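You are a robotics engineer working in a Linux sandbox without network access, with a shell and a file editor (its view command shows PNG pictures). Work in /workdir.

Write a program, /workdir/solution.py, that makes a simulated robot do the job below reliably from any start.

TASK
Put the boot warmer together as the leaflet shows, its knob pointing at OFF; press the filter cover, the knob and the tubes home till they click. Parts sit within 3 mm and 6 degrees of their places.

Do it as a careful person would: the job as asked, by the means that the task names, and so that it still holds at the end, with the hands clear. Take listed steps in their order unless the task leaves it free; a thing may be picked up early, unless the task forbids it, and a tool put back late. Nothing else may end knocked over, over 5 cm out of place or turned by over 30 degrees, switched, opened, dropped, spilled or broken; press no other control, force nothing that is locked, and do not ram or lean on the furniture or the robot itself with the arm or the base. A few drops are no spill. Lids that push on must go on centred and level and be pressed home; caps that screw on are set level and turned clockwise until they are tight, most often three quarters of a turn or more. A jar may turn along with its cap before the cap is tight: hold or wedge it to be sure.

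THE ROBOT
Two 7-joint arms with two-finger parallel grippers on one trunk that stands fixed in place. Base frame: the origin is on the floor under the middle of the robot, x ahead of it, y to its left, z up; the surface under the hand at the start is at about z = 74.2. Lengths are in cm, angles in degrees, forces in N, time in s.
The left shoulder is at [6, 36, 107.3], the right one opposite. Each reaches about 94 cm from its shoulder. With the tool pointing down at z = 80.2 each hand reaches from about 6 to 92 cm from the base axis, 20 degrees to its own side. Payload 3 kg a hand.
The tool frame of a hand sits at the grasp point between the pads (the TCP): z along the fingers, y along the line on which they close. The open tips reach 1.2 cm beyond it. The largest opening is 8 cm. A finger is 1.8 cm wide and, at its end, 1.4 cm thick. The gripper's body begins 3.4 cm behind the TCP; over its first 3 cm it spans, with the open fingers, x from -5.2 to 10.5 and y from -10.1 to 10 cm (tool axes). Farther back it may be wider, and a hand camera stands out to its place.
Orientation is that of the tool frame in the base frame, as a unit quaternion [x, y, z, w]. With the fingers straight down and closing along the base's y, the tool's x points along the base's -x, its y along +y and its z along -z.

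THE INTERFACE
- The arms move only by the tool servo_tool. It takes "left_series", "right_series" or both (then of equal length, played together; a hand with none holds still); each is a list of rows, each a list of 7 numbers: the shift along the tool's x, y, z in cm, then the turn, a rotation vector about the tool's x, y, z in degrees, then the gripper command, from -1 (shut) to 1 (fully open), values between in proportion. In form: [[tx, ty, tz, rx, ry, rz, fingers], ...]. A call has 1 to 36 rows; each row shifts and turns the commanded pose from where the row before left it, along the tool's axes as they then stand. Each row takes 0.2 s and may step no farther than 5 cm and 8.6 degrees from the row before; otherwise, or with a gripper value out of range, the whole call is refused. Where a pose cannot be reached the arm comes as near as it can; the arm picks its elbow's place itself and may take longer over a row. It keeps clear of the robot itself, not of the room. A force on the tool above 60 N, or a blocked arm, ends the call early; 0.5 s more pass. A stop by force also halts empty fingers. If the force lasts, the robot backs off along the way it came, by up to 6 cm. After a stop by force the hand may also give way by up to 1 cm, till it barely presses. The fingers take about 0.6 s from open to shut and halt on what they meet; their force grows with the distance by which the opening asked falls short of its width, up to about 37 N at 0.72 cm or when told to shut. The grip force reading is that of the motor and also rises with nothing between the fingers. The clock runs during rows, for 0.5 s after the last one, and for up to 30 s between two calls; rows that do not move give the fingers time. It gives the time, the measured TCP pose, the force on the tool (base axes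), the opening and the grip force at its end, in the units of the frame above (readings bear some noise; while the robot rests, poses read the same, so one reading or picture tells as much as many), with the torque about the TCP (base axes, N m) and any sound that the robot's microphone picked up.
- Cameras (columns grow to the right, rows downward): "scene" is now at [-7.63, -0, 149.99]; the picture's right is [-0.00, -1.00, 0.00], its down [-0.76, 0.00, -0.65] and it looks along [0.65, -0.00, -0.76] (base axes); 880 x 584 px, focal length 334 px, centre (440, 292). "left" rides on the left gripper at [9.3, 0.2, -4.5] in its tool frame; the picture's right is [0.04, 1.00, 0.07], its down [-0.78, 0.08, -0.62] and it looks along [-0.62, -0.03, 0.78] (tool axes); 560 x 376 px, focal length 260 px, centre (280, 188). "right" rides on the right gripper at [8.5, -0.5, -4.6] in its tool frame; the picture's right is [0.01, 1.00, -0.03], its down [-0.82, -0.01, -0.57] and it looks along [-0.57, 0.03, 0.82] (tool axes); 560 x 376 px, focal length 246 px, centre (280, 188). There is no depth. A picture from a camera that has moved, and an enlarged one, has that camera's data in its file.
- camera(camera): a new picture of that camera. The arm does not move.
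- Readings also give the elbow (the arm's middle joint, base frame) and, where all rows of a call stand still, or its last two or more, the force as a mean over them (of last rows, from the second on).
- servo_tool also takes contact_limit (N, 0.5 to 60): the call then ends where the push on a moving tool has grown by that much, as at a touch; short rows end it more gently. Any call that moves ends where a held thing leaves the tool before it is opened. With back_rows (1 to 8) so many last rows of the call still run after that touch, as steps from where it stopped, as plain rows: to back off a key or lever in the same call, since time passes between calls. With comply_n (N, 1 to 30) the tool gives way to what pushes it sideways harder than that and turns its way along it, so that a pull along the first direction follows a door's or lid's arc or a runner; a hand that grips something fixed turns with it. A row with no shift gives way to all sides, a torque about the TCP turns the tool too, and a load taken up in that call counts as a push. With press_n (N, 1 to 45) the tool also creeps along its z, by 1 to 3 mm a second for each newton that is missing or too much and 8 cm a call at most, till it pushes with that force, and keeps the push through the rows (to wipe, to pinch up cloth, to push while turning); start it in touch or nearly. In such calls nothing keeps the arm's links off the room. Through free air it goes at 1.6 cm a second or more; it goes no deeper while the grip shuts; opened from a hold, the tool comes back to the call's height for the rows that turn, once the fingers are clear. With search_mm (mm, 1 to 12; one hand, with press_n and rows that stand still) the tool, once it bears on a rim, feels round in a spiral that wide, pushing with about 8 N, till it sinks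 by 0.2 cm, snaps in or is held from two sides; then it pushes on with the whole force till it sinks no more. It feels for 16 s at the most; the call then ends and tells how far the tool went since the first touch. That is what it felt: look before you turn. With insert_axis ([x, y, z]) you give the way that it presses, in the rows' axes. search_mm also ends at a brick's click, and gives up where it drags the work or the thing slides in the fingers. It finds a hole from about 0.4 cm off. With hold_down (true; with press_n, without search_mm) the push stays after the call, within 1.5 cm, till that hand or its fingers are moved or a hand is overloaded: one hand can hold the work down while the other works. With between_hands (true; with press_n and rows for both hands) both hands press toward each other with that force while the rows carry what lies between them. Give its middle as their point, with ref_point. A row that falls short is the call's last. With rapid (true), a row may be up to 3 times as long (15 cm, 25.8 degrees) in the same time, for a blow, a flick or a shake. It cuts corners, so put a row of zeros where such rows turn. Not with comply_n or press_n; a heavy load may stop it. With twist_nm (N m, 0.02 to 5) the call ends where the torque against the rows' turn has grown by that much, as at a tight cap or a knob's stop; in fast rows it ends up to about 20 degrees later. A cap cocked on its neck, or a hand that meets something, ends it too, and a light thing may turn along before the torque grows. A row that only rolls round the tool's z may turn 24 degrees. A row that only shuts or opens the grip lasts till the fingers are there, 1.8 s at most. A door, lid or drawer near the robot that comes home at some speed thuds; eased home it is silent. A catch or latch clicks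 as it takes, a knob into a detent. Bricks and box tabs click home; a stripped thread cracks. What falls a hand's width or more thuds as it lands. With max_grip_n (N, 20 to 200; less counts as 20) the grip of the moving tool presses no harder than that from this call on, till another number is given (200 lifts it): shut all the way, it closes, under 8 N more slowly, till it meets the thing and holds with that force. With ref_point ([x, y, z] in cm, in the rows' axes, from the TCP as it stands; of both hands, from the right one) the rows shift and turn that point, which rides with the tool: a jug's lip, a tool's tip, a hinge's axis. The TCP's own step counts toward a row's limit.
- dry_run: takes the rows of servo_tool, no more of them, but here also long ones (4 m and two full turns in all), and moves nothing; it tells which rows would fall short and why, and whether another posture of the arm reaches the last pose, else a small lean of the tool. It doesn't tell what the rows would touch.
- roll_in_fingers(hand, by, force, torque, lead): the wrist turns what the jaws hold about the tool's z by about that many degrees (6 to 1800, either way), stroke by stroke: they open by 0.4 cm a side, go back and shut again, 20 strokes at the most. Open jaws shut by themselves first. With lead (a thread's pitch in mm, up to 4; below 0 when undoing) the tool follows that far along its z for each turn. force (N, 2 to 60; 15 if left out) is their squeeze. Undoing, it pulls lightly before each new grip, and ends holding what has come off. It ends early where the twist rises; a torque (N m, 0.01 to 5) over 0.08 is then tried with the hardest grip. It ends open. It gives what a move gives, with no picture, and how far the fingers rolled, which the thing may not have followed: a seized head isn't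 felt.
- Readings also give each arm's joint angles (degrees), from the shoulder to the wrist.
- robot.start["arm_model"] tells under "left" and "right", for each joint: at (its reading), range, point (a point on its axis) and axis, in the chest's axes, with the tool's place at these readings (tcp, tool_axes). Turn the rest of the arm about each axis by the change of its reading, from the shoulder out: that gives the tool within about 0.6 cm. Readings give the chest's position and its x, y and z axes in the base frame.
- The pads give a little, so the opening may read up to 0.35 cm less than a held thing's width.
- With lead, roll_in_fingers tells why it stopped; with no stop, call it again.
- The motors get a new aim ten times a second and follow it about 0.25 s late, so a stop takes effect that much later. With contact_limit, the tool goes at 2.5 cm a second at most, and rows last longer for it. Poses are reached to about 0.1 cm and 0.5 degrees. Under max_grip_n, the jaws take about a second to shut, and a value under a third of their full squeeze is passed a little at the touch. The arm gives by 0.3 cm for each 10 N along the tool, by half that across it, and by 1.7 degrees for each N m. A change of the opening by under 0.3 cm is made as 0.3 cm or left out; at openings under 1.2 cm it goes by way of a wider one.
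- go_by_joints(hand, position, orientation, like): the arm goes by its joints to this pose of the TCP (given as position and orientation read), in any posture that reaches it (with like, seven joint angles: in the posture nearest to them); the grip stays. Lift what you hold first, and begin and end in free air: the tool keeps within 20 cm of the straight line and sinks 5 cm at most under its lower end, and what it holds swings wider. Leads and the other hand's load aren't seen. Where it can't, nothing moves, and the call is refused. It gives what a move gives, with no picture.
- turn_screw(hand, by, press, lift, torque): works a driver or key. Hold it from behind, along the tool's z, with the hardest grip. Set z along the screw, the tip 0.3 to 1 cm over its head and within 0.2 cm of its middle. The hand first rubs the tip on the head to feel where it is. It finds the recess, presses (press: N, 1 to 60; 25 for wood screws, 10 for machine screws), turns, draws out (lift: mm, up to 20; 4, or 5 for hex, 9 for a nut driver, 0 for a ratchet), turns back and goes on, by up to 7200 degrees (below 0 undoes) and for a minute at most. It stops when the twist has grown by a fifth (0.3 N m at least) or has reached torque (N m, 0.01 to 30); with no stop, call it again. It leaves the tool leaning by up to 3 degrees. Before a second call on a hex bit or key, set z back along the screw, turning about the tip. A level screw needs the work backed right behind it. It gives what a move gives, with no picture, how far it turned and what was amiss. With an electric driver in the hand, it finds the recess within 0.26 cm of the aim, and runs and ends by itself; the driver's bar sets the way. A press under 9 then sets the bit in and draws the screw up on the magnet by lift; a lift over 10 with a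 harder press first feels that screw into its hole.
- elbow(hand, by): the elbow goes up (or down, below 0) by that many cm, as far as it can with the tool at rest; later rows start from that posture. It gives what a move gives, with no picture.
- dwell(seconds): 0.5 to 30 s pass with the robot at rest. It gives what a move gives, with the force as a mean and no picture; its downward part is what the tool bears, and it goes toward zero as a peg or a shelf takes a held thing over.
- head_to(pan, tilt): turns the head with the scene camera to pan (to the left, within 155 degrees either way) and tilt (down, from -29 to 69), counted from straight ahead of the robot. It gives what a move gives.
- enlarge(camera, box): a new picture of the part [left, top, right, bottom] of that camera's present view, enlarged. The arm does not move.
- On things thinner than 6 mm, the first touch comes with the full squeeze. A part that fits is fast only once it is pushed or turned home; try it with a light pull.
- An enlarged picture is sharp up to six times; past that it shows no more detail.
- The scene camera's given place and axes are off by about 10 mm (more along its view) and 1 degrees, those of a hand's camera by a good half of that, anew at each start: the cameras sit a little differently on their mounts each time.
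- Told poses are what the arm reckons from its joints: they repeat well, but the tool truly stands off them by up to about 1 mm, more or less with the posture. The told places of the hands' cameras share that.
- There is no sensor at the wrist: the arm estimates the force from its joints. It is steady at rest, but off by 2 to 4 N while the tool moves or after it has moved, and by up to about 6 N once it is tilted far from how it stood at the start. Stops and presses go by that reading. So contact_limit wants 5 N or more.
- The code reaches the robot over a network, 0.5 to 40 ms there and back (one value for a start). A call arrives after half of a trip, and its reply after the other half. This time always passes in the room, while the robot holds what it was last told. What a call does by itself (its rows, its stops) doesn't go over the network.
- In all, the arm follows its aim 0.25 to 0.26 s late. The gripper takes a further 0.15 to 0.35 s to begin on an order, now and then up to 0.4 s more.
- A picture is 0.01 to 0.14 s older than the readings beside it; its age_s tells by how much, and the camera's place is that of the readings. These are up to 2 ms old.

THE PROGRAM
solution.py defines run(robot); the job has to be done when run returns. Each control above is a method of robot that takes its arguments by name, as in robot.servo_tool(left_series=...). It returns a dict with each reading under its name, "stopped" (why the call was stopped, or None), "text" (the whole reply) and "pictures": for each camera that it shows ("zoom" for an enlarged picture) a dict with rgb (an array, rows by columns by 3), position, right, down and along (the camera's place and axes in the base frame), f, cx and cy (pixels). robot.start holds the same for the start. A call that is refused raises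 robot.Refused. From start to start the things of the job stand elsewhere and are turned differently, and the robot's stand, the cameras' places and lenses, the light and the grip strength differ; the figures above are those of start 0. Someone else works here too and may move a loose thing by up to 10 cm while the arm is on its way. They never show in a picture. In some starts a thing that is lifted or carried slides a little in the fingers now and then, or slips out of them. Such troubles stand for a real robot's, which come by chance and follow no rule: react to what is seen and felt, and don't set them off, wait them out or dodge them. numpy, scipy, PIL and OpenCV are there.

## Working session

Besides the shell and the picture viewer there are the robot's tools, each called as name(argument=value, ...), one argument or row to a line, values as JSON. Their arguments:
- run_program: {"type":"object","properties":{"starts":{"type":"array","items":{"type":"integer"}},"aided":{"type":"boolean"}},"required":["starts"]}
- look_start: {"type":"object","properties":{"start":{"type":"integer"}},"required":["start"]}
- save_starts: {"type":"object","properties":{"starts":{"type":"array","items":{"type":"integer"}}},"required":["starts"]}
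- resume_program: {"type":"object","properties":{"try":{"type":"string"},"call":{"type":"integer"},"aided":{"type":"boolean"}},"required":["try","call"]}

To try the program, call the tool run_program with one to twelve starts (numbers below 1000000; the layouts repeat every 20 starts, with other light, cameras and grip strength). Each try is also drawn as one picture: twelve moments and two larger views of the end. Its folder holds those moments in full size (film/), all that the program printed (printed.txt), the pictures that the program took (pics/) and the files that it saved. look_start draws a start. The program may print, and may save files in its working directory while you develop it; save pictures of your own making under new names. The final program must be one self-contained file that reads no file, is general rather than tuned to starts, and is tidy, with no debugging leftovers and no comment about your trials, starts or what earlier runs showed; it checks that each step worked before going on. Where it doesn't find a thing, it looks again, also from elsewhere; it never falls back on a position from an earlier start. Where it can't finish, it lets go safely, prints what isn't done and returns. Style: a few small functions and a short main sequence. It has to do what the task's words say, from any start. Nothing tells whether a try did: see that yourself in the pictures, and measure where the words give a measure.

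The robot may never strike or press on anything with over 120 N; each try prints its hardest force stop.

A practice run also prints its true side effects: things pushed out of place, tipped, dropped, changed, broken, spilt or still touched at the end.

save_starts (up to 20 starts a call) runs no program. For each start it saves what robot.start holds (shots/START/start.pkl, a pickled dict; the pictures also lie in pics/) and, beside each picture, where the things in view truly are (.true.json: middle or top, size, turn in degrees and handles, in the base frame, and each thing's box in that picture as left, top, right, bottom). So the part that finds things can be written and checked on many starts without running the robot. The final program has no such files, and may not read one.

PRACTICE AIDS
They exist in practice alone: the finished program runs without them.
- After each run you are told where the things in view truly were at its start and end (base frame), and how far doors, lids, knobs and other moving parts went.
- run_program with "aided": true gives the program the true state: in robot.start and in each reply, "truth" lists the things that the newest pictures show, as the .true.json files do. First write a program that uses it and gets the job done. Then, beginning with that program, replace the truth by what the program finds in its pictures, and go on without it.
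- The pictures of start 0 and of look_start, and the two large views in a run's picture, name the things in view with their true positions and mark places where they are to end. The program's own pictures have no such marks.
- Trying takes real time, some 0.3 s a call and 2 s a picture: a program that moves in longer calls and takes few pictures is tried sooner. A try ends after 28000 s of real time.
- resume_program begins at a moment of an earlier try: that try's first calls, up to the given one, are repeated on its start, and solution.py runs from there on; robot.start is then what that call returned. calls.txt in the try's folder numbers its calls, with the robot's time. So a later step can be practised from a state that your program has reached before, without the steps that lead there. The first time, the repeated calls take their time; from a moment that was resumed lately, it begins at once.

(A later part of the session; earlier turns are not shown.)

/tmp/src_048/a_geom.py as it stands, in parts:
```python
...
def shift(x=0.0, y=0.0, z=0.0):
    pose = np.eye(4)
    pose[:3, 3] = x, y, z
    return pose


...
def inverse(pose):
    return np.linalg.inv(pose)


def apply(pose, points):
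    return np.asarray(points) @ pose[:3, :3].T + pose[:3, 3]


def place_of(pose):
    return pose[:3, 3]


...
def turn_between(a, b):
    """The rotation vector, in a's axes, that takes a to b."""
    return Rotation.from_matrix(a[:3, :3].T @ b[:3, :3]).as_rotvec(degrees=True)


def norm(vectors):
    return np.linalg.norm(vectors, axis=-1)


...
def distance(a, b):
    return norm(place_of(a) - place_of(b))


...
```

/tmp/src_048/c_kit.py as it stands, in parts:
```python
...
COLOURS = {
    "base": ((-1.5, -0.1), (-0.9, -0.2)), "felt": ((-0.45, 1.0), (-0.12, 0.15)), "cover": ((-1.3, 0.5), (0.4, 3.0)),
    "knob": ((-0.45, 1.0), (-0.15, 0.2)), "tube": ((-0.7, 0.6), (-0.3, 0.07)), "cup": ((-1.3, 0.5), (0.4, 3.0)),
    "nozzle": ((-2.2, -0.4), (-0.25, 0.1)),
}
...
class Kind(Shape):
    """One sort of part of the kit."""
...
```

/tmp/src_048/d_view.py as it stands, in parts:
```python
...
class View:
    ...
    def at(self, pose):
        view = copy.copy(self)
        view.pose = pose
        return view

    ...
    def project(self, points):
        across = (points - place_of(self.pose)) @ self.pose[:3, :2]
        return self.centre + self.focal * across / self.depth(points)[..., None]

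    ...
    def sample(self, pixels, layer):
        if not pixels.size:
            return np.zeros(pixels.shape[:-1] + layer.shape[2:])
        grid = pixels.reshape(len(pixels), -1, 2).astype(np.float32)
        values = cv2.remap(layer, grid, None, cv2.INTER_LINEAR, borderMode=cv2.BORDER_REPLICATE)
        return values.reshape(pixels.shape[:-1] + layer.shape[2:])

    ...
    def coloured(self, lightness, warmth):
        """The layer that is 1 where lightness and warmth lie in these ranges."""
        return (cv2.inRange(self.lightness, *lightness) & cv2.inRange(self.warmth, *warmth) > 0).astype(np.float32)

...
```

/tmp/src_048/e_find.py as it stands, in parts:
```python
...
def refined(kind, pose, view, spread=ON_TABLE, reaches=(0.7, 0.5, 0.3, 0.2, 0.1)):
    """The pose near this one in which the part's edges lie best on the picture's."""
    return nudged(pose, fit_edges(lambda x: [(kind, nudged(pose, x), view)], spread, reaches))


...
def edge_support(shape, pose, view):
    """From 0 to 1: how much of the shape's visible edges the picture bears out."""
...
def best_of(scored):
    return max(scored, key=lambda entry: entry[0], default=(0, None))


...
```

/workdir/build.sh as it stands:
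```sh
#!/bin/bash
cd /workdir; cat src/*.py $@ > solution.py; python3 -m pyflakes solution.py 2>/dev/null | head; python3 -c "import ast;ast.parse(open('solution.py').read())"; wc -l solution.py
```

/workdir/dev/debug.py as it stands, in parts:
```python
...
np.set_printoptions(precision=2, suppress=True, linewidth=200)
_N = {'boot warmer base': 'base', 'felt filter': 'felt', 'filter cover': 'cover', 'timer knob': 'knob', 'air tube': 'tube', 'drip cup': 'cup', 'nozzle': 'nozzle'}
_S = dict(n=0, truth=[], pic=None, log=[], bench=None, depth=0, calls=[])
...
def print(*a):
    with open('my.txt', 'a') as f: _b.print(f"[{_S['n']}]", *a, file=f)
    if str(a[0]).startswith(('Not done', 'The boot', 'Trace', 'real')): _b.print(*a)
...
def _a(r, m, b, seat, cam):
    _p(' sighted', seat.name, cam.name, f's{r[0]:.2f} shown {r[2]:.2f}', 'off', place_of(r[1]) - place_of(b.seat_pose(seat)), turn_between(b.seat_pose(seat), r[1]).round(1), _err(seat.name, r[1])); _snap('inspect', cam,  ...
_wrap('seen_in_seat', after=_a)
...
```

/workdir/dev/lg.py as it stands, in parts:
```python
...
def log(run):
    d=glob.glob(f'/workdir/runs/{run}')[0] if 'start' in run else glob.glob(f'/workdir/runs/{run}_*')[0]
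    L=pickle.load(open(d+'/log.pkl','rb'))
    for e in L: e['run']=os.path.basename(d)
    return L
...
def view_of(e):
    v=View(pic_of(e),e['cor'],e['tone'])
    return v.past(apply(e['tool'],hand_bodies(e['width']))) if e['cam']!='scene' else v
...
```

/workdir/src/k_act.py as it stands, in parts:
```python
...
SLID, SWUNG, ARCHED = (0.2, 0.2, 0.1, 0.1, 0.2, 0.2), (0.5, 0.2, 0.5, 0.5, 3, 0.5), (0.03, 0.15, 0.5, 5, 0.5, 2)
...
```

View /tmp/v.png

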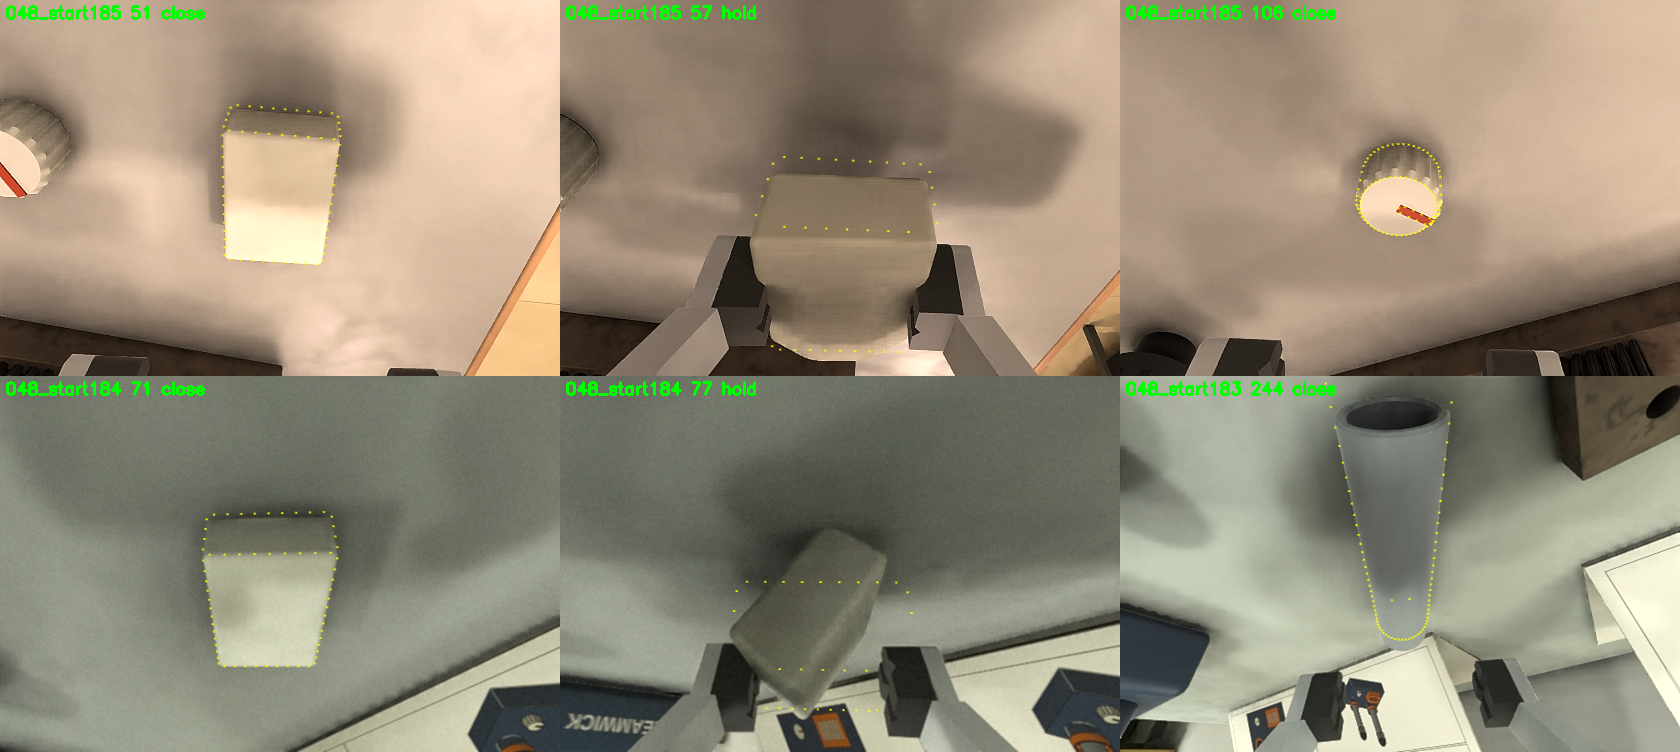

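```bash
cd /workdir; grep -n -A14 "def coloured" src/d_view.py; grep -n -A10 "def tone_at" src/d_view.py; cd dev; python3 - <<'EOF'
from lg import *
rows=[]
for r in sorted(glob.glob('/workdir/runs/0[34]*_start*/log.pkl')):
    run=r.split('/')[3]
    if int(run[:3])<38: continue
    for e in log(run):
        if e['tag']=='hold' and e['things'][0][0]=='felt':
            felt=Kind('felt',e['scale']); v=view_of(e); v=v.at(inverse(e['tool'])@v.pose); hold=e['before']
            end, up = felt.end(hold[0, 0]), hold[:3, 2] * -np.sign(hold[2, 2])
            others = [refined(end, shift(*rise * up) @ hold, v, ARCHED, (0.4, 0.3, 0.2, 0.1)) for rise in np.arange(-1.6, 1.7, 0.4)]
            score, seen = best_of((edge_support(end, o, v) - 0.05 * distance(o, shift(*up / 2) @ hold), o) for o in others)
            px=v.project(apply(seen, felt.inner_points))
            pale = v.sample(px, v.coloured((-2, 2), COLOURS["felt"][1])).mean()
            T=[t for t in e['truth'] if t['name']=='felt filter']
            w=v.sample(px,v.warmth)
            rows.append((pale,run,e['n'],round(score,2),round((place_of(seen)-place_of(hold))@up,2),round(norm(turn_between(hold,seen)),1),np.percentile(w,[15,50,85]),T and (T[0]['tilt'],norm(T[0]['centre']-place_of(e['tool']@hold)).round(1).item())))
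rows.sort(key=lambda r:r[0]); print(len(rows))
for r in rows[:14]: print(f'{r[0]:.2f}',*r[1:])
print([r for r in rows if '185' in r[1]])
print(np.percentile([r[6][1] for r in rows],[0,2,10,50,90,98,100]))
EOF
```

```text
95:    def coloured(self, lightness, warmth):
96-        """The layer that is 1 where lightness and warmth lie in these ranges."""
97-        return (cv2.inRange(self.lightness, *lightness) & cv2.inRange(self.warmth, *warmth) > 0).astype(np.float32)
98-
99-    def grain(self, blur):
100-        """A layer like that of the crisp edges, but smeared out by so many pixels."""
101-        energy = blurred(edge_energy(blurred(self.tones, blur / 2)), blur) * blur ** 2
102-        return energy[..., :2] * self.open[..., None] / (energy[..., 2:] + 0.05 ** 2)
103-
104-
105-def sized(pose, scale):
106-    return pose @ np.diag([scale, scale, scale, 1.0])
107-
108-
109-def visible_edges(shape, pose, view):
75:    def tone_at(self, points):
76-        """The usual logarithmic colour at those of these points that show."""
77-        return np.median(self.sample(self.project(points[self.shows(points)]), np.log(self.colours)), axis=0)
78-
79-    def ahead(self, corners):
80-        """The corners of as much of a convex body as lies in front of the camera."""
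81-        marked = np.c_[corners, (corners - place_of(self.pose)) @ self.pose[:3, 2] - 1]
82-        front, back = marked[marked[:, 3] > 0][:, None], marked[marked[:, 3] <= 0]
83-        spans = back[::len(back) // 8 + 1] - front
84-        return np.hstack([front, front - spans * front[..., 3:] / spans[..., 3:]]).reshape(-1, 4)[:, :3]
85-
125
0.60 042_start135 60 0.17 1.48 1.3 [-0.31 -0.04  0.  ] (41, 0.9)
0.78 048_start185 57 0.56 1.86 0.2 [-0.05  0.03  0.15] (2, 0.1)
0.85 042_start106 96 0.3 1.77 0.7 [-0.02  0.01  0.13] (2, 0.2)
0.88 042_start106 65 0.27 0.09 0.7 [-0.    0.01  0.02] (1, 0.2)
0.90 042_start106 81 0.37 1.76 0.3 [-0.02  0.02  0.11] (2, 0.2)
0.94 048_start166 65 0.66 0.93 3.0 [0.   0.04 0.06] (6, 0.4)
0.95 044_start161 60 0.66 0.36 0.7 [0.03 0.05 0.07] (2, 0.1)
0.95 043_start155 75 0.71 1.0 0.3 [0.01 0.02 0.06] (1, 0.6)
0.95 041_start80 62 0.92 0.47 0.7 [0.06 0.07 0.09] (2, 0.1)
0.95 041_start81 157 0.79 0.13 0.3 [0.02 0.04 0.06] (0, 0.3)
0.95 042_start103 59 0.56 -0.74 0.2 [0.01 0.03 0.05] (1, 0.6)
0.95 042_start106 110 0.58 0.2 1.5 [0.05 0.07 0.08] (1, 0.3)
0.95 043_start141 61 0.82 0.79 0.2 [-0.01 -0.01  0.02] (1, 0.4)
0.95 043_start159 57 0.73 0.27 0.3 [0.   0.02 0.04] (1, 0.2)
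[(np.float32(0.7820557), '048_start185', 57, np.float64(0.56), np.float64(1.86), np.float64(0.2), array([-0.05,  0.03,  0.15]), (2, 0.1)), (np.float32(0.975), '048_start185', 76, np.float64(0.67), np.float64(0.48), np.float64(1.3), array([0.03, 0.04, 0.05]), (2, 0.2)), (np.float32(0.98791504), '048_start185', 73, np.float64(0.59), np.float64(0.5), np.float64(0.6), array([0.03, 0.03, 0.04]), (2, 0.1))]
[-0.1  -0.04 -0.02  0.02  0.06  0.08  0.09]
```

```bash
cd /workdir && ./build.sh dev/debug.py && rm -rf /tmp/src_053 && cp -r src /tmp/src_053
```

```text
2150 solution.py
```

run_program(
  starts=[191,192,193,194,195,196,197,198,199,203,206,208],
  aided=true,
)

```text
start 191: the program ran to its end; ended at 734 s after 277 calls; force stops 0; side effects: none; picture: runs/053_start191/film.png
truly, at the start (base frame, cm): boot warmer base middle [66.8, 5.0, 77.9], turned -165.0 degrees; felt filter middle [59.4, -25.5, 75.3], turned -159.0 degrees; drip cup middle [55.4, 18.6, 75.2], turned -115.0 degrees; nozzle middle [46.9, 13.9, 77.8], turned 34.0 degrees; drip cup middle [75.8, -11.0, 75.2], turned 9.0 degrees; nozzle middle [67.9, -29.9, 77.8], turned -136.0 degrees; filter cover middle [58.8, -8.8, 75.5], turned -9.0 degrees; timer knob middle [58.0, -33.4, 75.3], turned -2.0 degrees; air tube middle [72.8, 21.2, 76.1], turned 61.0 degrees; air tube middle [79.1, -26.4, 76.1], turned -174.0 degrees; worn sole brush middle [56.2, 30.1, 76.5], turned -76.0 degrees; boot scraper middle [52.6, 50.1, 79.1], turned -87.0 degrees; thumb nut middle [43.1, 49.5, 77.7], turned -87.0 degrees; new sole brush middle [52.6, 50.1, 77.2], turned -87.0 degrees; thumb nut middle [62.1, 50.6, 77.8], turned -87.0 degrees; leaflet middle [97.8, -1.4, 87.9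], turned -93.0 degrees
truly, at the end (base frame, cm): boot warmer base middle [66.8, 5.0, 77.9], turned -165.0 degrees; felt filter middle [70.1, 9.5, 80.2], turned -166.0 degrees; drip cup middle [62.1, 0.2, 82.2], turned -115.0 degrees; nozzle middle [73.3, 3.2, 95.4], turned -12.0 degrees; drip cup middle [73.4, 3.1, 82.2], turned -35.0 degrees; nozzle middle [62.0, 0.2, 95.4], turned -93.0 degrees; filter cover middle [70.0, 9.5, 80.4], turned 15.0 degrees; timer knob middle [61.3, 7.4, 80.2], turned -165.0 degrees; air tube middle [73.3, 3.1, 86.4], turned -61.0 degrees; air tube middle [62.0, 0.2, 86.4], turned -76.0 degrees; thumb nut middle [43.1, 49.5, 77.7], turned -87.0 degrees; boot scraper middle [52.6, 50.1, 79.1], turned -87.0 degrees; new sole brush middle [52.6, 50.1, 77.2], turned -87.0 degrees; thumb nut middle [62.1, 50.6, 77.8], turned -87.0 degrees
truly, parts that move: light switch rocker turns from -7 (shut) to 7 (open) degrees: 7 at the start, 7 to 7 on the way, 7 at the end
The boot warmer is put together.
real 779 s, cpu 84

start 192: the program ran to its end; ended at 779 s after 283 calls; force stops 0; side effects: none; picture: runs/053_start192/film.png
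truly, at the start (base frame, cm): boot warmer base middle [65.4, 14.9, 77.5], turned -95.0 degrees; felt filter middle [46.0, 35.6, 74.9], turned -101.0 degrees; drip cup middle [63.4, -13.2, 74.8], turned 150.0 degrees; nozzle middle [55.9, 34.9, 77.5], turned -94.0 degrees; drip cup middle [50.6, -9.4, 74.8], turned -80.0 degrees; nozzle middle [63.9, -2.2, 77.5], turned -18.0 degrees; filter cover middle [81.8, -7.7, 75.1], turned 157.0 degrees; timer knob middle [72.0, 33.6, 74.9], turned -173.0 degrees; air tube middle [71.9, 39.6, 75.7], turned -82.0 degrees; air tube middle [83.3, 4.7, 75.7], turned 169.0 degrees; worn sole brush middle [63.4, 50.4, 76.1], turned -87.0 degrees
truly, at the end (base frame, cm): boot warmer base middle [65.4, 14.9, 77.5], turned -95.0 degrees; felt filter middle [62.2, 19.4, 79.8], turned -95.0 degrees; drip cup middle [68.2, 8.9, 81.8], turned -150.0 degrees; nozzle middle [68.2, 8.7, 95.0], turned 168.0 degrees; drip cup middle [69.2, 20.4, 81.8], turned -23.0 degrees; nozzle middle [69.3, 20.4, 95.0], turned 6.0 degrees; filter cover middle [62.2, 19.5, 80.0], turned -95.0 degrees; timer knob middle [61.2, 10.6, 79.8], turned -94.0 degrees; air tube middle [69.3, 20.4, 86.0], turned 69.0 degrees; air tube middle [68.2, 8.8, 86.0], turned -20.0 degrees; thumb nut middle [46.5, 64.2, 77.4], turned -85.0 degrees; boot scraper middle [56.1, 65.1, 78.7], turned -85.0 degrees; new sole brush middle [56.1, 65.1, 76.9], turned -85.0 degrees
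The boot warmer is put together.
real 856 s, cpu 103

start 193: the program ran to its end; ended at 691 s after 258 calls; force stops 0; side effects: none; picture: runs/053_start193/film.png
truly, at the start (base frame, cm): boot warmer base middle [62.7, 3.3, 77.6], turned -82.0 degrees; felt filter middle [57.5, 19.9, 74.9], turned 55.0 degrees; drip cup middle [44.8, 14.6, 74.9], turned -64.0 degrees; nozzle middle [60.3, 29.1, 77.6], turned -97.0 degrees; drip cup middle [50.0, -23.4, 74.9], turned -149.0 degrees; nozzle middle [74.8, 6.5, 77.6], turned 125.0 degrees; filter cover middle [47.4, -6.0, 75.2], turned -158.0 degrees; timer knob middle [53.7, -12.3, 74.9], turned -98.0 degrees; air tube middle [70.1, 27.4, 75.8], turned -171.0 degrees; air tube middle [66.4, -18.5, 75.8], turned 73.0 degrees; worn sole brush middle [50.4, 37.6, 76.2], turned -82.0 degrees; thumb nut middle [41.0, 53.4, 77.5], turned -63.0 degrees; boot scraper middle [49.8, 57.9, 78.9], turned -63.0 degrees; new sole brush middle [49.8, 57.9, 77.0], turned -63.0 degrees; leaflet middle [90.9, 0.0, 86.8], turned -80.0 degrees; thumb nut middle [58.7, 62.4, 77.5], turned -63.0 degrees
truly, at the end (base frame, cm): boot warmer base middle [61.5, -1.8, 77.6], turned -78.0 degrees; felt filter middle [56.9, 1.6, 80.0], turned 102.0 degrees; drip cup middle [66.0, -7.0, 82.0], turned -52.0 degrees; nozzle middle [63.7, 4.7, 95.6], turned -133.0 degrees; drip cup middle [63.7, 4.7, 82.0], turned -127.0 degrees; nozzle middle [66.1, -7.0, 95.6], turned 49.0 degrees; filter cover middle [57.0, 1.7, 80.2], turned -78.0 degrees; timer knob middle [58.7, -7.4, 80.0], turned -77.0 degrees; air tube middle [66.1, -7.0, 86.4], turned -159.0 degrees; air tube middle [63.6, 4.8, 86.4], turned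 -75.0 degrees; thumb nut middle [41.0, 53.4, 77.5], turned -63.0 degrees; boot scraper middle [49.8, 57.9, 78.9], turned -63.0 degrees; new sole brush middle [49.8, 57.9, 77.0], turned -63.0 degrees; worn sole brush middle [50.4, 37.6, 76.2], turned -82.0 degrees; thumb nut middle [58.7, 62.4, 77.5], turned -63.0 degrees
The boot warmer is put together.
real 774 s, cpu 111

start 194: the program ran to its end; ended at 746 s after 288 calls; force stops 0; side effects: none; picture: runs/053_start194/film.png
truly, at the start (base frame, cm): boot warmer base middle [64.3, 2.4, 78.1], turned -76.0 degrees; felt filter middle [58.6, 21.4, 75.3], turned -32.0 degrees; drip cup middle [45.8, -24.8, 75.3], turned -117.0 degrees; nozzle middle [49.1, 14.0, 78.1], turned 50.0 degrees; drip cup middle [43.4, -8.5, 75.3], turned 163.0 degrees; nozzle middle [64.1, -18.5, 78.1], turned -19.0 degrees; filter cover middle [55.8, -16.0, 75.6], turned -90.0 degrees; timer knob middle [68.9, 20.0, 75.3], turned 104.0 degrees; air tube middle [77.9, -1.7, 81.9], turned -18.0 degrees; air tube middle [77.1, -16.1, 76.2], turned 0.0 degrees; worn sole brush middle [56.8, 41.3, 76.6], turned -91.0 degrees
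truly, at the end (base frame, cm): boot warmer base middle [65.1, 2.1, 78.1], turned -76.0 degrees; felt filter middle [60.3, 5.6, 80.5], turned -76.0 degrees; drip cup middle [67.2, 9.0, 82.7], turned 5.0 degrees; nozzle middle [67.1, 8.9, 96.6], turned 2.0 degrees; drip cup middle [70.0, -3.0, 82.7], turned -71.0 degrees; nozzle middle [70.0, -3.0, 96.6], turned 8.0 degrees; filter cover middle [60.3, 5.5, 80.8], turned -76.0 degrees; timer knob middle [62.4, -3.7, 80.6], turned -76.0 degrees; air tube middle [70.1, -3.1, 87.1], turned 31.0 degrees; air tube middle [67.1, 8.9, 87.1], turned 38.0 degrees; thumb nut middle [46.1, 59.6, 78.0], turned -85.0 degrees; boot scraper middle [56.2, 60.4, 79.4], turned -85.0 degrees; new sole brush middle [56.2, 60.4, 77.4], turned -85.0 degrees; worn sole brush middle [56.8, 41.3, 76.6], turned -91.0 degrees
truly, parts that move: light switch rocker turns from -7 (shut) to 7 (open) degrees: 7 at the start, 7 to 7 on the way, 7 at the end
The boot warmer is put together.
real 859 s, cpu 98

start 195: the program ran to its end; ended at 721 s after 266 calls; force stops 0; side effects: none; picture: runs/053_start195/film.png
truly, at the start (base frame, cm): boot warmer base middle [48.0, -14.7, 78.0], turned -17.0 degrees; felt filter middle [30.5, 3.3, 75.0], turned -45.0 degrees; drip cup middle [48.5, 13.0, 75.0], turned 69.0 degrees; nozzle middle [44.4, 0.8, 77.9], turned 59.0 degrees; drip cup middle [39.9, -34.9, 75.0], turned -80.0 degrees; nozzle middle [33.4, -26.7, 77.9], turned -142.0 degrees; filter cover middle [29.2, -13.3, 75.3], turned 58.0 degrees; timer knob middle [25.4, -40.0, 75.0], turned 71.0 degrees; air tube middle [61.3, 9.0, 76.0], turned 130.0 degrees; air tube middle [46.7, -27.1, 82.0],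 turned 26.0 degrees; worn sole brush middle [52.7, 22.5, 76.2], turned -87.0 degrees; leaflet middle [81.2, 38.9, 88.3], turned -96.0 degrees; thumb nut middle [59.2, 38.4, 77.5], turned -97.0 degrees; boot scraper middle [49.5, 39.6, 78.9], turned -97.0 degrees; new sole brush middle [49.5, 39.6, 77.0], turned -97.0 degrees; light switch rocker middle [93.8, -3.8, 124.4], turned to 7.0 degrees (shut -7.0, open 7.0)
truly, at the end (base frame, cm): boot warmer base middle [48.0, -14.7, 78.0], turned -17.0 degrees; felt filter middle [42.3, -17.2, 80.5], turned -16.0 degrees; drip cup middle [55.4, -12.9, 82.8], turned 8.0 degrees; nozzle middle [42.8, -9.3, 97.5], turned 50.0 degrees; drip cup middle [42.8, -9.2, 82.8], turned -129.0 degrees; nozzle middle [55.3, -13.0, 97.5], turned -56.0 degrees; filter cover middle [42.3, -17.2, 80.8], turned -16.0 degrees; timer knob middle [51.8, -20.3, 80.5], turned -17.0 degrees; air tube middle [55.3, -13.0, 87.5], turned 58.0 degrees; air tube middle [42.8, -9.2, 87.5], turned 39.0 degrees; thumb nut middle [39.7, 40.7, 77.5], turned -97.0 degrees; boot scraper middle [49.5, 39.6, 78.9], turned -97.0 degrees; new sole brush middle [49.5, 39.6, 77.0], turned -97.0 degrees
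truly, parts that move: light switch rocker turns from -7 (shut) to 7 (open) degrees: 7 at the start, 7 to 7 on the way, 7 at the end
The boot warmer is put together.
real 751 s, cpu 95

start 196: the program ran to its end; ended at 714 s after 265 calls; force stops 0; side effects: none; picture: runs/053_start196/film.png
truly, at the start (base frame, cm): boot warmer base middle [60.6, -19.8, 77.0], turned -95.0 degrees; felt filter middle [43.3, 21.8, 74.4], turned -154.0 degrees; drip cup middle [38.9, -14.8, 74.3], turned 150.0 degrees; nozzle middle [64.0, 12.1, 76.9], turned 156.0 degrees; drip cup middle [45.2, -20.7, 74.3], turned -19.0 degrees; nozzle middle [45.4, -13.3, 76.9], turned 133.0 degrees; filter cover middle [47.3, -31.2, 74.6], turned 97.0 degrees; timer knob middle [43.6, 9.0, 74.4], turned -99.0 degrees; air tube middle [53.3, -1.7, 75.2], turned 84.0 degrees; air tube middle [65.4, -40.0, 75.2], turned 36.0 degrees; leaflet middle [86.5, -4.2, 86.6], turned -91.0 degrees; worn sole brush middle [55.6, 30.0, 75.6], turned -96.0 degrees
truly, at the end (base frame, cm): boot warmer base middle [61.3, -20.4, 77.0], turned -94.0 degrees; felt filter middle [58.0, -15.9, 79.3], turned -94.0 degrees; drip cup middle [64.3, -26.5, 81.3], turned 51.0 degrees; nozzle middle [65.1, -14.9, 94.5], turned 155.0 degrees; drip cup middle [65.2, -14.8, 81.3], turned -118.0 degrees; nozzle middle [64.2, -26.5, 94.5], turned -176.0 degrees; filter cover middle [58.0, -15.9, 79.5], turned 86.0 degrees; timer knob middle [57.2, -24.8, 79.3], turned -93.0 degrees; air tube middle [65.1, -14.8, 85.5], turned -94.0 degrees; air tube middle [64.2, -26.5, 85.5], turned -94.0 degrees; thumb nut middle [52.0, 48.5, 76.9], turned -101.0 degrees; boot scraper middle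 [61.6, 46.6, 78.3], turned -101.0 degrees
The boot warmer is put together.
real 860 s, cpu 87

start 197: the program ran to its end; ended at 774 s after 275 calls; force stops 0; side effects: none; picture: runs/053_start197/film.png
truly, at the start (base frame, cm): boot warmer base middle [51.6, 5.2, 76.8], turned -81.0 degrees; felt filter middle [40.5, -14.9, 74.1], turned 78.0 degrees; drip cup middle [64.2, -14.4, 74.1], turned -124.0 degrees; nozzle middle [39.3, 24.8, 76.7], turned -176.0 degrees; drip cup middle [54.6, -10.7, 74.1], turned -109.0 degrees; nozzle middle [40.0, -6.4, 76.7], turned -148.0 degrees; filter cover middle [37.8, 6.1, 74.3], turned -41.0 degrees; timer knob middle [32.1, 34.5, 74.1], turned 75.0 degrees; air tube middle [52.0, 27.4, 75.0], turned -143.0 degrees; air tube middle [66.6, 6.2, 75.0], turned 1.0 degrees; worn sole brush middle [39.7, 41.7, 75.4], turned -100.0 degrees; leaflet middle [82.3, 18.0, 86.9], turned -91.0 degrees; boot scraper middle [47.0, 60.9, 78.1], turned -80.0 degrees; thumb nut middle [56.9, 62.6, 76.8], turned -80.0 degrees; new sole brush middle [47.0, 60.9, 76.2], turned -80.0 degrees; thumb nut middle [37.2, 59.3, 76.8], turned -80.0 degrees
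truly, at the end (base frame, cm): boot warmer base middle [51.6, 5.2, 76.8], turned -80.0 degrees; felt filter middle [47.2, 9.0, 79.1], turned 100.0 degrees; drip cup middle [55.9, -0.2, 81.2], turned -91.0 degrees; nozzle middle [54.0, 11.7, 94.7], turned 143.0 degrees; drip cup middle [54.0, 11.7, 81.2], turned -102.0 degrees; nozzle middle [56.0, -0.2, 94.7], turned -125.0 degrees; filter cover middle [47.2, 8.9, 79.4], turned -80.0 degrees; timer knob middle [48.5, -0.2, 79.1], turned -81.0 degrees; air tube middle [54.0, 11.7, 85.5], turned 70.0 degrees; air tube middle [56.0, -0.1, 85.5], turned 3.0 degrees; thumb nut middle [37.2, 59.3, 76.8], turned -80.0 degrees; boot scraper middle [47.0, 60.9, 78.1], turned -80.0 degrees; worn sole brush middle [39.7, 41.7, 75.4], turned -100.0 degrees; new sole brush middle [47.0, 60.9, 76.2], turned -80.0 degrees; thumb nut middle [56.9, 62.6, 76.8], turned -80.0 degrees
The boot warmer is put together.
real 910 s, cpu 139

start 198: the program ran to its end; ended at 755 s after 279 calls; force stops 0; side effects: none; picture: runs/053_start198/film.png
truly, at the start (base frame, cm): boot warmer base middle [57.2, 0.2, 77.9], turned -99.0 degrees; felt filter middle [61.6, -18.7, 74.9], turned -97.0 degrees; drip cup middle [70.4, -24.6, 74.9], turned -31.0 degrees; nozzle middle [72.2, 11.6, 77.8], turned 151.0 degrees; drip cup middle [40.2, -0.5, 74.9], turned 81.0 degrees; nozzle middle [60.0, -26.3, 77.8], turned -31.0 degrees; filter cover middle [67.9, 18.9, 75.2], turned -15.0 degrees; timer knob middle [45.1, -24.8, 74.9], turned -59.0 degrees; air tube middle [48.2, 21.2, 75.9], turned -114.0 degrees; air tube middle [39.9, -15.2, 75.9], turned -33.0 degrees; leaflet middle [87.0, -3.0, 86.5], turned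 -91.0 degrees; worn sole brush middle [59.2, 38.6, 76.1], turned -86.0 degrees
truly, at the end (base frame, cm): boot warmer base middle [57.2, 0.2, 77.9], turned -99.0 degrees; felt filter middle [54.0, 5.5, 80.4], turned -100.0 degrees; drip cup middle [59.9, -6.9, 82.7], turned -11.0 degrees; nozzle middle [62.0, 6.1, 97.5], turned 29.0 degrees; drip cup middle [62.0, 6.1, 82.7], turned 154.0 degrees; nozzle middle [59.8, -6.8, 97.5], turned -14.0 degrees; filter cover middle [54.0, 5.6, 80.7], turned -99.0 degrees; timer knob middle [52.1, -4.3, 80.4], turned -100.0 degrees; air tube middle [62.0, 6.1, 87.4], turned -84.0 degrees; air tube middle [59.9, -6.8, 87.4], turned -82.0 degrees; thumb nut middle [38.4, 57.0, 77.4], turned -92.0 degrees; boot scraper middle [48.1, 56.6, 78.7], turned -92.0 degrees; new sole brush middle [48.1, 56.6, 76.8], turned -92.0 degrees; thumb nut middle [57.8, 56.3, 77.4], turned -92.0 degrees
The boot warmer is put together.
real 814 s, cpu 90

start 199: the program ran to its end; ended at 677 s after 256 calls; force stops 0; side effects: none; picture: runs/053_start199/film.png
truly, at the start (base frame, cm): boot warmer base middle [62.1, -9.0, 78.2], turned -102.0 degrees; felt filter middle [62.9, 9.1, 75.5], turned 105.0 degrees; drip cup middle [74.3, -16.8, 75.5], turned -103.0 degrees; nozzle middle [50.6, 10.0, 78.1], turned -9.0 degrees; drip cup middle [59.2, -30.3, 75.5], turned -98.0 degrees; nozzle middle [71.6, -39.8, 78.1], turned 30.0 degrees; filter cover middle [49.4, -8.9, 75.8], turned -7.0 degrees; timer knob middle [57.3, 20.8, 75.5], turned 96.0 degrees; air tube middle [76.5, 12.9, 76.4], turned -68.0 degrees; air tube middle [44.5, -33.7, 76.4], turned 142.0 degrees; worn sole brush middle [58.6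, 27.3, 76.9], turned -90.0 degrees; thumb nut middle [46.7, 43.6, 78.2], turned -81.0 degrees; boot scraper middle [56.5, 45.2, 79.6], turned -81.0 degrees; new sole brush middle [56.5, 45.2, 77.6], turned -81.0 degrees; leaflet middle [87.7, -13.4, 87.1], turned -88.0 degrees
truly, at the end (base frame, cm): boot warmer base middle [62.7, -9.7, 78.2], turned -106.0 degrees; felt filter middle [60.5, -4.6, 80.4], turned 74.0 degrees; drip cup middle [67.6, -5.1, 82.4], turned -78.0 degrees; nozzle middle [64.3, -16.2, 95.5], turned -49.0 degrees; drip cup middle [64.3, -16.2, 82.4], turned -85.0 degrees; nozzle middle [67.5, -5.0, 95.5], turned 88.0 degrees; filter cover middle [60.4, -4.7, 80.6], turned 74.0 degrees; timer knob middle [57.8, -13.1, 80.4], turned -106.0 degrees; air tube middle [64.3, -16.2, 86.6], turned -76.0 degrees; air tube middle [67.5, -5.0, 86.6], turned -91.0 degrees; thumb nut middle [46.7, 43.6, 78.2], turned -81.0 degrees; boot scraper middle [56.5, 45.2, 79.6], turned -81.0 degrees; new sole brush middle [56.5, 45.2, 77.6], turned -81.0 degrees
truly, parts that move: light switch rocker turns from -7 (shut) to 7 (open) degrees: 7 at the start, 7 to 7 on the way, 7 at the end
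The boot warmer is put together.
real 762 s, cpu 94

start 203: the program ran to its end; ended at 761 s after 282 calls; force stops 0; side effects: none; picture: runs/053_start203/film.png
truly, at the start (base frame, cm): boot warmer base middle [66.4, -16.6, 77.0], turned -93.0 degrees; felt filter middle [63.1, 7.5, 74.2], turned -130.0 degrees; drip cup middle [48.5, -38.6, 74.1], turned 119.0 degrees; nozzle middle [57.3, 16.5, 76.9], turned -128.0 degrees; drip cup middle [80.8, -25.4, 74.1], turned 111.0 degrees; nozzle middle [81.0, -12.4, 76.9], turned 53.0 degrees; filter cover middle [50.1, -16.1, 74.4], turned -161.0 degrees; timer knob middle [51.8, -5.9, 74.2], turned 132.0 degrees; air tube middle [77.1, 11.1, 75.1], turned 54.0 degrees; air tube middle [70.3, -38.9, 75.1], turned 21.0 degrees; worn sole brush middle [67.5, 23.9, 75.4], turned -96.0 degrees; thumb nut middle [55.8, 44.7, 76.7], turned -98.0 degrees; boot scraper middle [65.4, 43.2, 78.0], turned -98.0 degrees
truly, at the end (base frame, cm): boot warmer base middle [66.4, -16.6, 77.0], turned -93.0 degrees; felt filter middle [62.9, -12.0, 79.4], turned -93.0 degrees; drip cup middle [70.3, -10.5, 81.5], turned 179.0 degrees; nozzle middle [70.3, -10.6, 95.5], turned -165.0 degrees; drip cup middle [69.7, -22.9, 81.5], turned 37.0 degrees; nozzle middle [69.7, -22.9, 95.5], turned 33.0 degrees; filter cover middle [62.8, -11.9, 79.6], turned -92.0 degrees; timer knob middle [62.2, -21.4, 79.4], turned -92.0 degrees; air tube middle [69.7, -22.9, 86.0], turned 179.0 degrees; air tube middle [70.3, -10.6, 86.0], turned -92.0 degrees; thumb nut middle [55.8, 44.7, 76.7], turned -98.0 degrees
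The boot warmer is put together.
real 837 s, cpu 116

start 206: the program ran to its end; ended at 825 s after 292 calls; force stops 0; side effects: none; picture: runs/053_start206/film.png
truly, at the start (base frame, cm): boot warmer base middle [65.6, -13.8, 76.7], turned -79.0 degrees; felt filter middle [52.4, 1.4, 74.0], turned -59.0 degrees; drip cup middle [82.3, 11.1, 74.0], turned -63.0 degrees; nozzle middle [64.2, 2.9, 76.7], turned -158.0 degrees; drip cup middle [72.1, -44.9, 74.0], turned -111.0 degrees; nozzle middle [48.1, -30.5, 76.7], turned -119.0 degrees; filter cover middle [63.1, -42.2, 74.3], turned 111.0 degrees; timer knob middle [82.8, -25.9, 74.0], turned 25.0 degrees; air tube middle [81.6, -8.5, 74.9], turned -17.0 degrees; air tube middle [66.4, -31.3, 74.9], turned -104.0 degrees; worn sole brush middle [70.9, 22.1, 75.2], turned -70.0 degrees; thumb nut middle [55.6, 34.5, 76.5], turned -68.0 degrees; boot scraper middle [64.5, 38.0, 77.8], turned -68.0 degrees; new sole brush middle [64.5, 38.0, 76.0], turned -68.0 degrees
truly, at the end (base frame, cm): boot warmer base middle [65.6, -13.8, 76.7], turned -79.0 degrees; felt filter middle [61.2, -10.2, 79.1], turned -79.0 degrees; drip cup middle [67.9, -7.2, 81.2], turned -113.0 degrees; nozzle middle [70.2, -19.1, 94.9], turned -149.0 degrees; drip cup middle [70.2, -19.2, 81.2], turned -78.0 degrees; nozzle middle [68.0, -7.2, 94.9], turned -139.0 degrees; filter cover middle [61.2, -10.2, 79.4], turned 101.0 degrees; timer knob middle [62.7, -19.4, 79.1], turned -79.0 degrees; air tube middle [68.0, -7.2, 85.6], turned -24.0 degrees; air tube middle [70.2, -19.1, 85.6], turned -75.0 degrees
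truly, parts that move: light switch rocker turns from -7 (shut) to 7 (open) degrees: 7 at the start, 7 to 7 on the way, 7 at the end
The boot warmer is put together.
real 972 s, cpu 162

start 208: the program ran to its end; ended at 796 s after 285 calls; force stops 0; side effects: none; picture: runs/053_start208/film.png
truly, at the start (base frame, cm): boot warmer base middle [66.8, 10.8, 77.3], turned -88.0 degrees; felt filter middle [51.6, 25.8, 74.5], turned -101.0 degrees; drip cup middle [78.2, 27.8, 74.4], turned 38.0 degrees; nozzle middle [53.4, 16.5, 77.2], turned 136.0 degrees; drip cup middle [51.2, -18.1, 74.4], turned 115.0 degrees; nozzle middle [76.4, -18.5, 77.2], turned -161.0 degrees; filter cover middle [49.0, -4.4, 74.7], turned 0.0 degrees; timer knob middle [67.5, -10.9, 74.5], turned 110.0 degrees; air tube middle [73.8, 37.7, 75.4], turned 75.0 degrees; air tube middle [81.4, 8.2, 75.4], turned -178.0 degrees; worn sole brush middle [57.2, 46.8, 75.6], turned -86.0 degrees
truly, at the end (base frame, cm): boot warmer base middle [66.8, 10.9, 77.3], turned -88.0 degrees; felt filter middle [62.8, 15.3, 79.7], turned -88.0 degrees; drip cup middle [70.6, 4.8, 81.8], turned 71.0 degrees; nozzle middle [70.1, 17.2, 95.8], turned 94.0 degrees; drip cup middle [70.1, 17.3, 81.8], turned 162.0 degrees; nozzle middle [70.6, 4.8, 95.8], turned -116.0 degrees; filter cover middle [62.8, 15.2, 79.9], turned 93.0 degrees; timer knob middle [63.0, 5.7, 79.7], turned -88.0 degrees; air tube middle [70.1, 17.2, 86.3], turned -118.0 degrees; air tube middle [70.6, 4.8, 86.3], turned 48.0 degrees; worn sole brush middle [57.2, 46.8, 75.6], turned -86.0 degrees
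truly, parts that move: light switch rocker turns from -7 (shut) to 7 (open) degrees: 7 at the start, 7 to 7 on the way, 7 at the end
The boot warmer is put together.
real 904 s, cpu 141
```

```bash
cd /workdir && dev/sum.sh 053; ./build.sh
```

```text
== 053_start191
47:felR0 ok 67:covL15 ok 88:knoR0 srch  ok 114:tubR45  ok 150:tubL15 !163 the tube cannot be brought to its place as it is held. 172:tubR15  ok 203:cupR0 srch ok 221:cupR15 ok 242:nozR0 ok 258:nozR0 ok 276 The boot warmer is put together. 277 VERDICT [] clicks 4 277 real 779 s, cpu 84
== 053_start192
48:nozL0>away 60:felL0 ok 78:covR15 !81 the cover does not lie as it was seen. <85 missing [tube]> 87:covL15  ok 112:knoL0 srch  ok 136:tubR45 srch  ok 176:tubL17  ok 215:cupL0 ok 231:cupR0 srch ok 249:nozL0 ok 266:nozL0 ok 282 The boot warmer is put together. 283 VERDICT [] clicks 4 283 real 856 s, cpu 103
== 053_start193
60:felR0 ok 80:covR0 ok 98:knoL15 srch  ok 124:nozL0>away 137:tubR30 ok 166:tubL31 ok 188:cupR0 ok 205:cupL0 ok 223:nozL0 ok 238:nozL0 ok 257 The boot warmer is put together. 258 VERDICT [] clicks 4 258 real 774 s, cpu 111
== 053_start194
54:felL0 ok 73:covL15 !82 the fingers missed the cover. 86:covL0 srch ok 107:knoL15 srch  ok 133:PUSH tube [-2.94  0.57 -0.  ] 144:tubR0  ok 173:tubR45  ok 213:cupL0 ok 231:cupL15 ok 249:nozR0 ok 265:nozR0 srch ok 287 The boot warmer is put together. 288 VERDICT [] clicks 4 288 real 859 s, cpu 98
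== 053_start195
<39 missing [knob]> 52:felL0 ok 72:PUSH cover [-1.6  -2.54 -0.  ] 83:covL7 ok 107:knoR45>away 120:knoR15 ok 135:tubL0 ok 154:tubL30  ok 193:cupR0 ok 212:cupL15 ok 230:nozL0 ok 246:nozL0 ok 265 The boot warmer is put together. 266 VERDICT [] clicks 4 266 real 751 s, cpu 95
== 053_start196
48:felR0 ok 69:covR0 srch  ok 98:knoR0 srch  ok 123:tubR45 ok 149:tubR45  ok 181:cupL0 srch ok 201:cupR15 ok 217:nozR0 srch ok 237:nozR0 (245 servo_tool r {} stopped in row 9 (right hand): the held thing left the tool ['heard: thud']) 249:nozR0 ok 264 The boot warmer is put together. 265 VERDICT [] clicks 4 265 real 860 s, cpu 87
== 053_start197
<38 missing [tube]> 49:felL15 ok 69:covR0 ok 86:knoR38 ok 107:PUSH tube [-0.84  6.95  0.  ] <117 bad [tube err [-0.7  -0.01  0.11]]> 117:tubL15>away 129:tubL47>away 147:tubL15 ok 176:tubL15 ok 196:cupR0 ok 212:cupR0 (219 servo_tool r {} stopped in row 5 (right hand): the held thing left the tool []) 226:cupR0 ok 242:nozL0 ok 258:nozR0 ok 274 The boot warmer is put together. 275 VERDICT [] clicks 4 275 real 910 s, cpu 139
== 053_start198
47:nozR0>away 60:felR0 ok 80:nozL0>away 93:covL30 ok 112:knoL0 srch  ok 140:tubR45 ok 167:tubR45 srch ok 195:cupR0 ok 212:cupL0 !219 the fingers missed the cup. 230:cupL15 ok 246:nozR0 ok 263:nozR0 ok 278 The boot warmer is put together. 279 VERDICT [] clicks 4 279 real 814 s, cpu 90
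== 053_start199
52:felL0 ok 71:covL15 ok 91:knoL15  ok 117:cupR0>away (125 servo_tool r {} stopped in row 19 (right hand): the held thing left the tool ['heard: thud']) 129:tubR45 ok 156:tubR30 ok 188:cupR0 ok 203:cupR0 ok 219:nozR0 srch ok 238:nozR0 ok 255 The boot warmer is put together. 256 VERDICT [] clicks 4 256 real 762 s, cpu 94
== 053_start203
47:felL15 ok 68:covR0 !74 the hand met something over the cover. 77:covR15 ok 94:knoR0 srch  ok 118:cupR0>away 132:nozR0>away 147:tubR45  ok 184:tubL15  ok 215:cupR0 ok 231:cupR0 ok 247:nozR0 ok 264:nozR0 ok 281 The boot warmer is put together. 282 VERDICT [] clicks 4 282 real 837 s, cpu 116
== 053_start206
51:felR0 ok 70:covR0 srch  ok 98:knoR0 srch  ok 125:tubR0>away (133 servo_tool r {} stopped in row 5 (right hand): the held thing left the tool []) <139 missing [tube]> 141:tubR0>away !143 the tube does not lie as it was seen. 150:tubR30  ok 185:tubL40  ok 225:cupR0 ok 241:cupL15 ok 259:nozR0 ok 276:nozR0 ok 291 The boot warmer is put together. 292 VERDICT [] clicks 4 292 real 972 s, cpu 162
== 053_start208
47:felL8 ok 65:covL0 ok 84:knoR0 ok 102:PUSH tube [-3.  -0.1  0. ] <113 missing [tube]> 116:PUSH tube [ 0.1 -4.5 -0. ] 136:PUSH tube [ 0.05 -3.   -0.  ] 153:tubL15 ok 184:tubR45 srch ok 214:cupL0 ok 231:cupL15 ok 250:nozL0 ok 266:nozR0 ok 284 The boot warmer is put together. 285 VERDICT [] clicks 4 285 real 904 s, cpu 141
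2034 solution.py
```

```bash
cd /workdir && ./build.sh && wc -l solution.py && diff -r src /tmp/src_053 && echo same && python3 - <<'EOF'
import ast,re
src=open('solution.py').read()
t=ast.parse(src)
names=[]
for n in t.body:
    if isinstance(n,(ast.FunctionDef,ast.ClassDef)):
        names.append(n.name)
        if isinstance(n,ast.ClassDef):
            for m in n.body:
                if isinstance(m,ast.FunctionDef) and not m.name.startswith('__'): names.append(m.name)
    elif isinstance(n,ast.Assign):
        for tg in n.targets:
            for x in ast.walk(tg):
                if isinstance(x,ast.Name): names.append(x.id)
    elif isinstance(n,(ast.Import,ast.ImportFrom)):
        for a in n.names: names.append((a.asname or a.name).split('.')[0])
for nm in names:
    if len(re.findall(r'\b'+re.escape(nm)+r'\b',src))<2: print('unused',nm)
# unused locals/args
for f in ast.walk(t):
    if isinstance(f,ast.FunctionDef):
        st={x.id for x in ast.walk(f) if isinstance(x,ast.Name) and isinstance(x.ctx,ast.Store)}
        ld={x.id for x in ast.walk(f) if isinstance(x,ast.Name) and isinstance(x.ctx,ast.Load)}
        args={a.arg for a in f.args.args+f.args.kwonlyargs}
        for u in (st|args)-ld:
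            if u not in('_','self'): print(f.name,'unused local',u)
EOF
grep -n -i -E "truth|open\(|debug|trial|start [0-9]|earlier run|TODO|pickle|imwrite|\.save" solution.py; grep -n "print(" solution.py
```

```text
2034 solution.py
2034 solution.py
same
765:        print(f"Setback: {trouble}.")
2028:        print("Not done: the base could not be located, so nothing was fitted.")
2034:    print(f"Not done: {'; '.join(faults)}." if faults else "The boot warmer is put together.")
```

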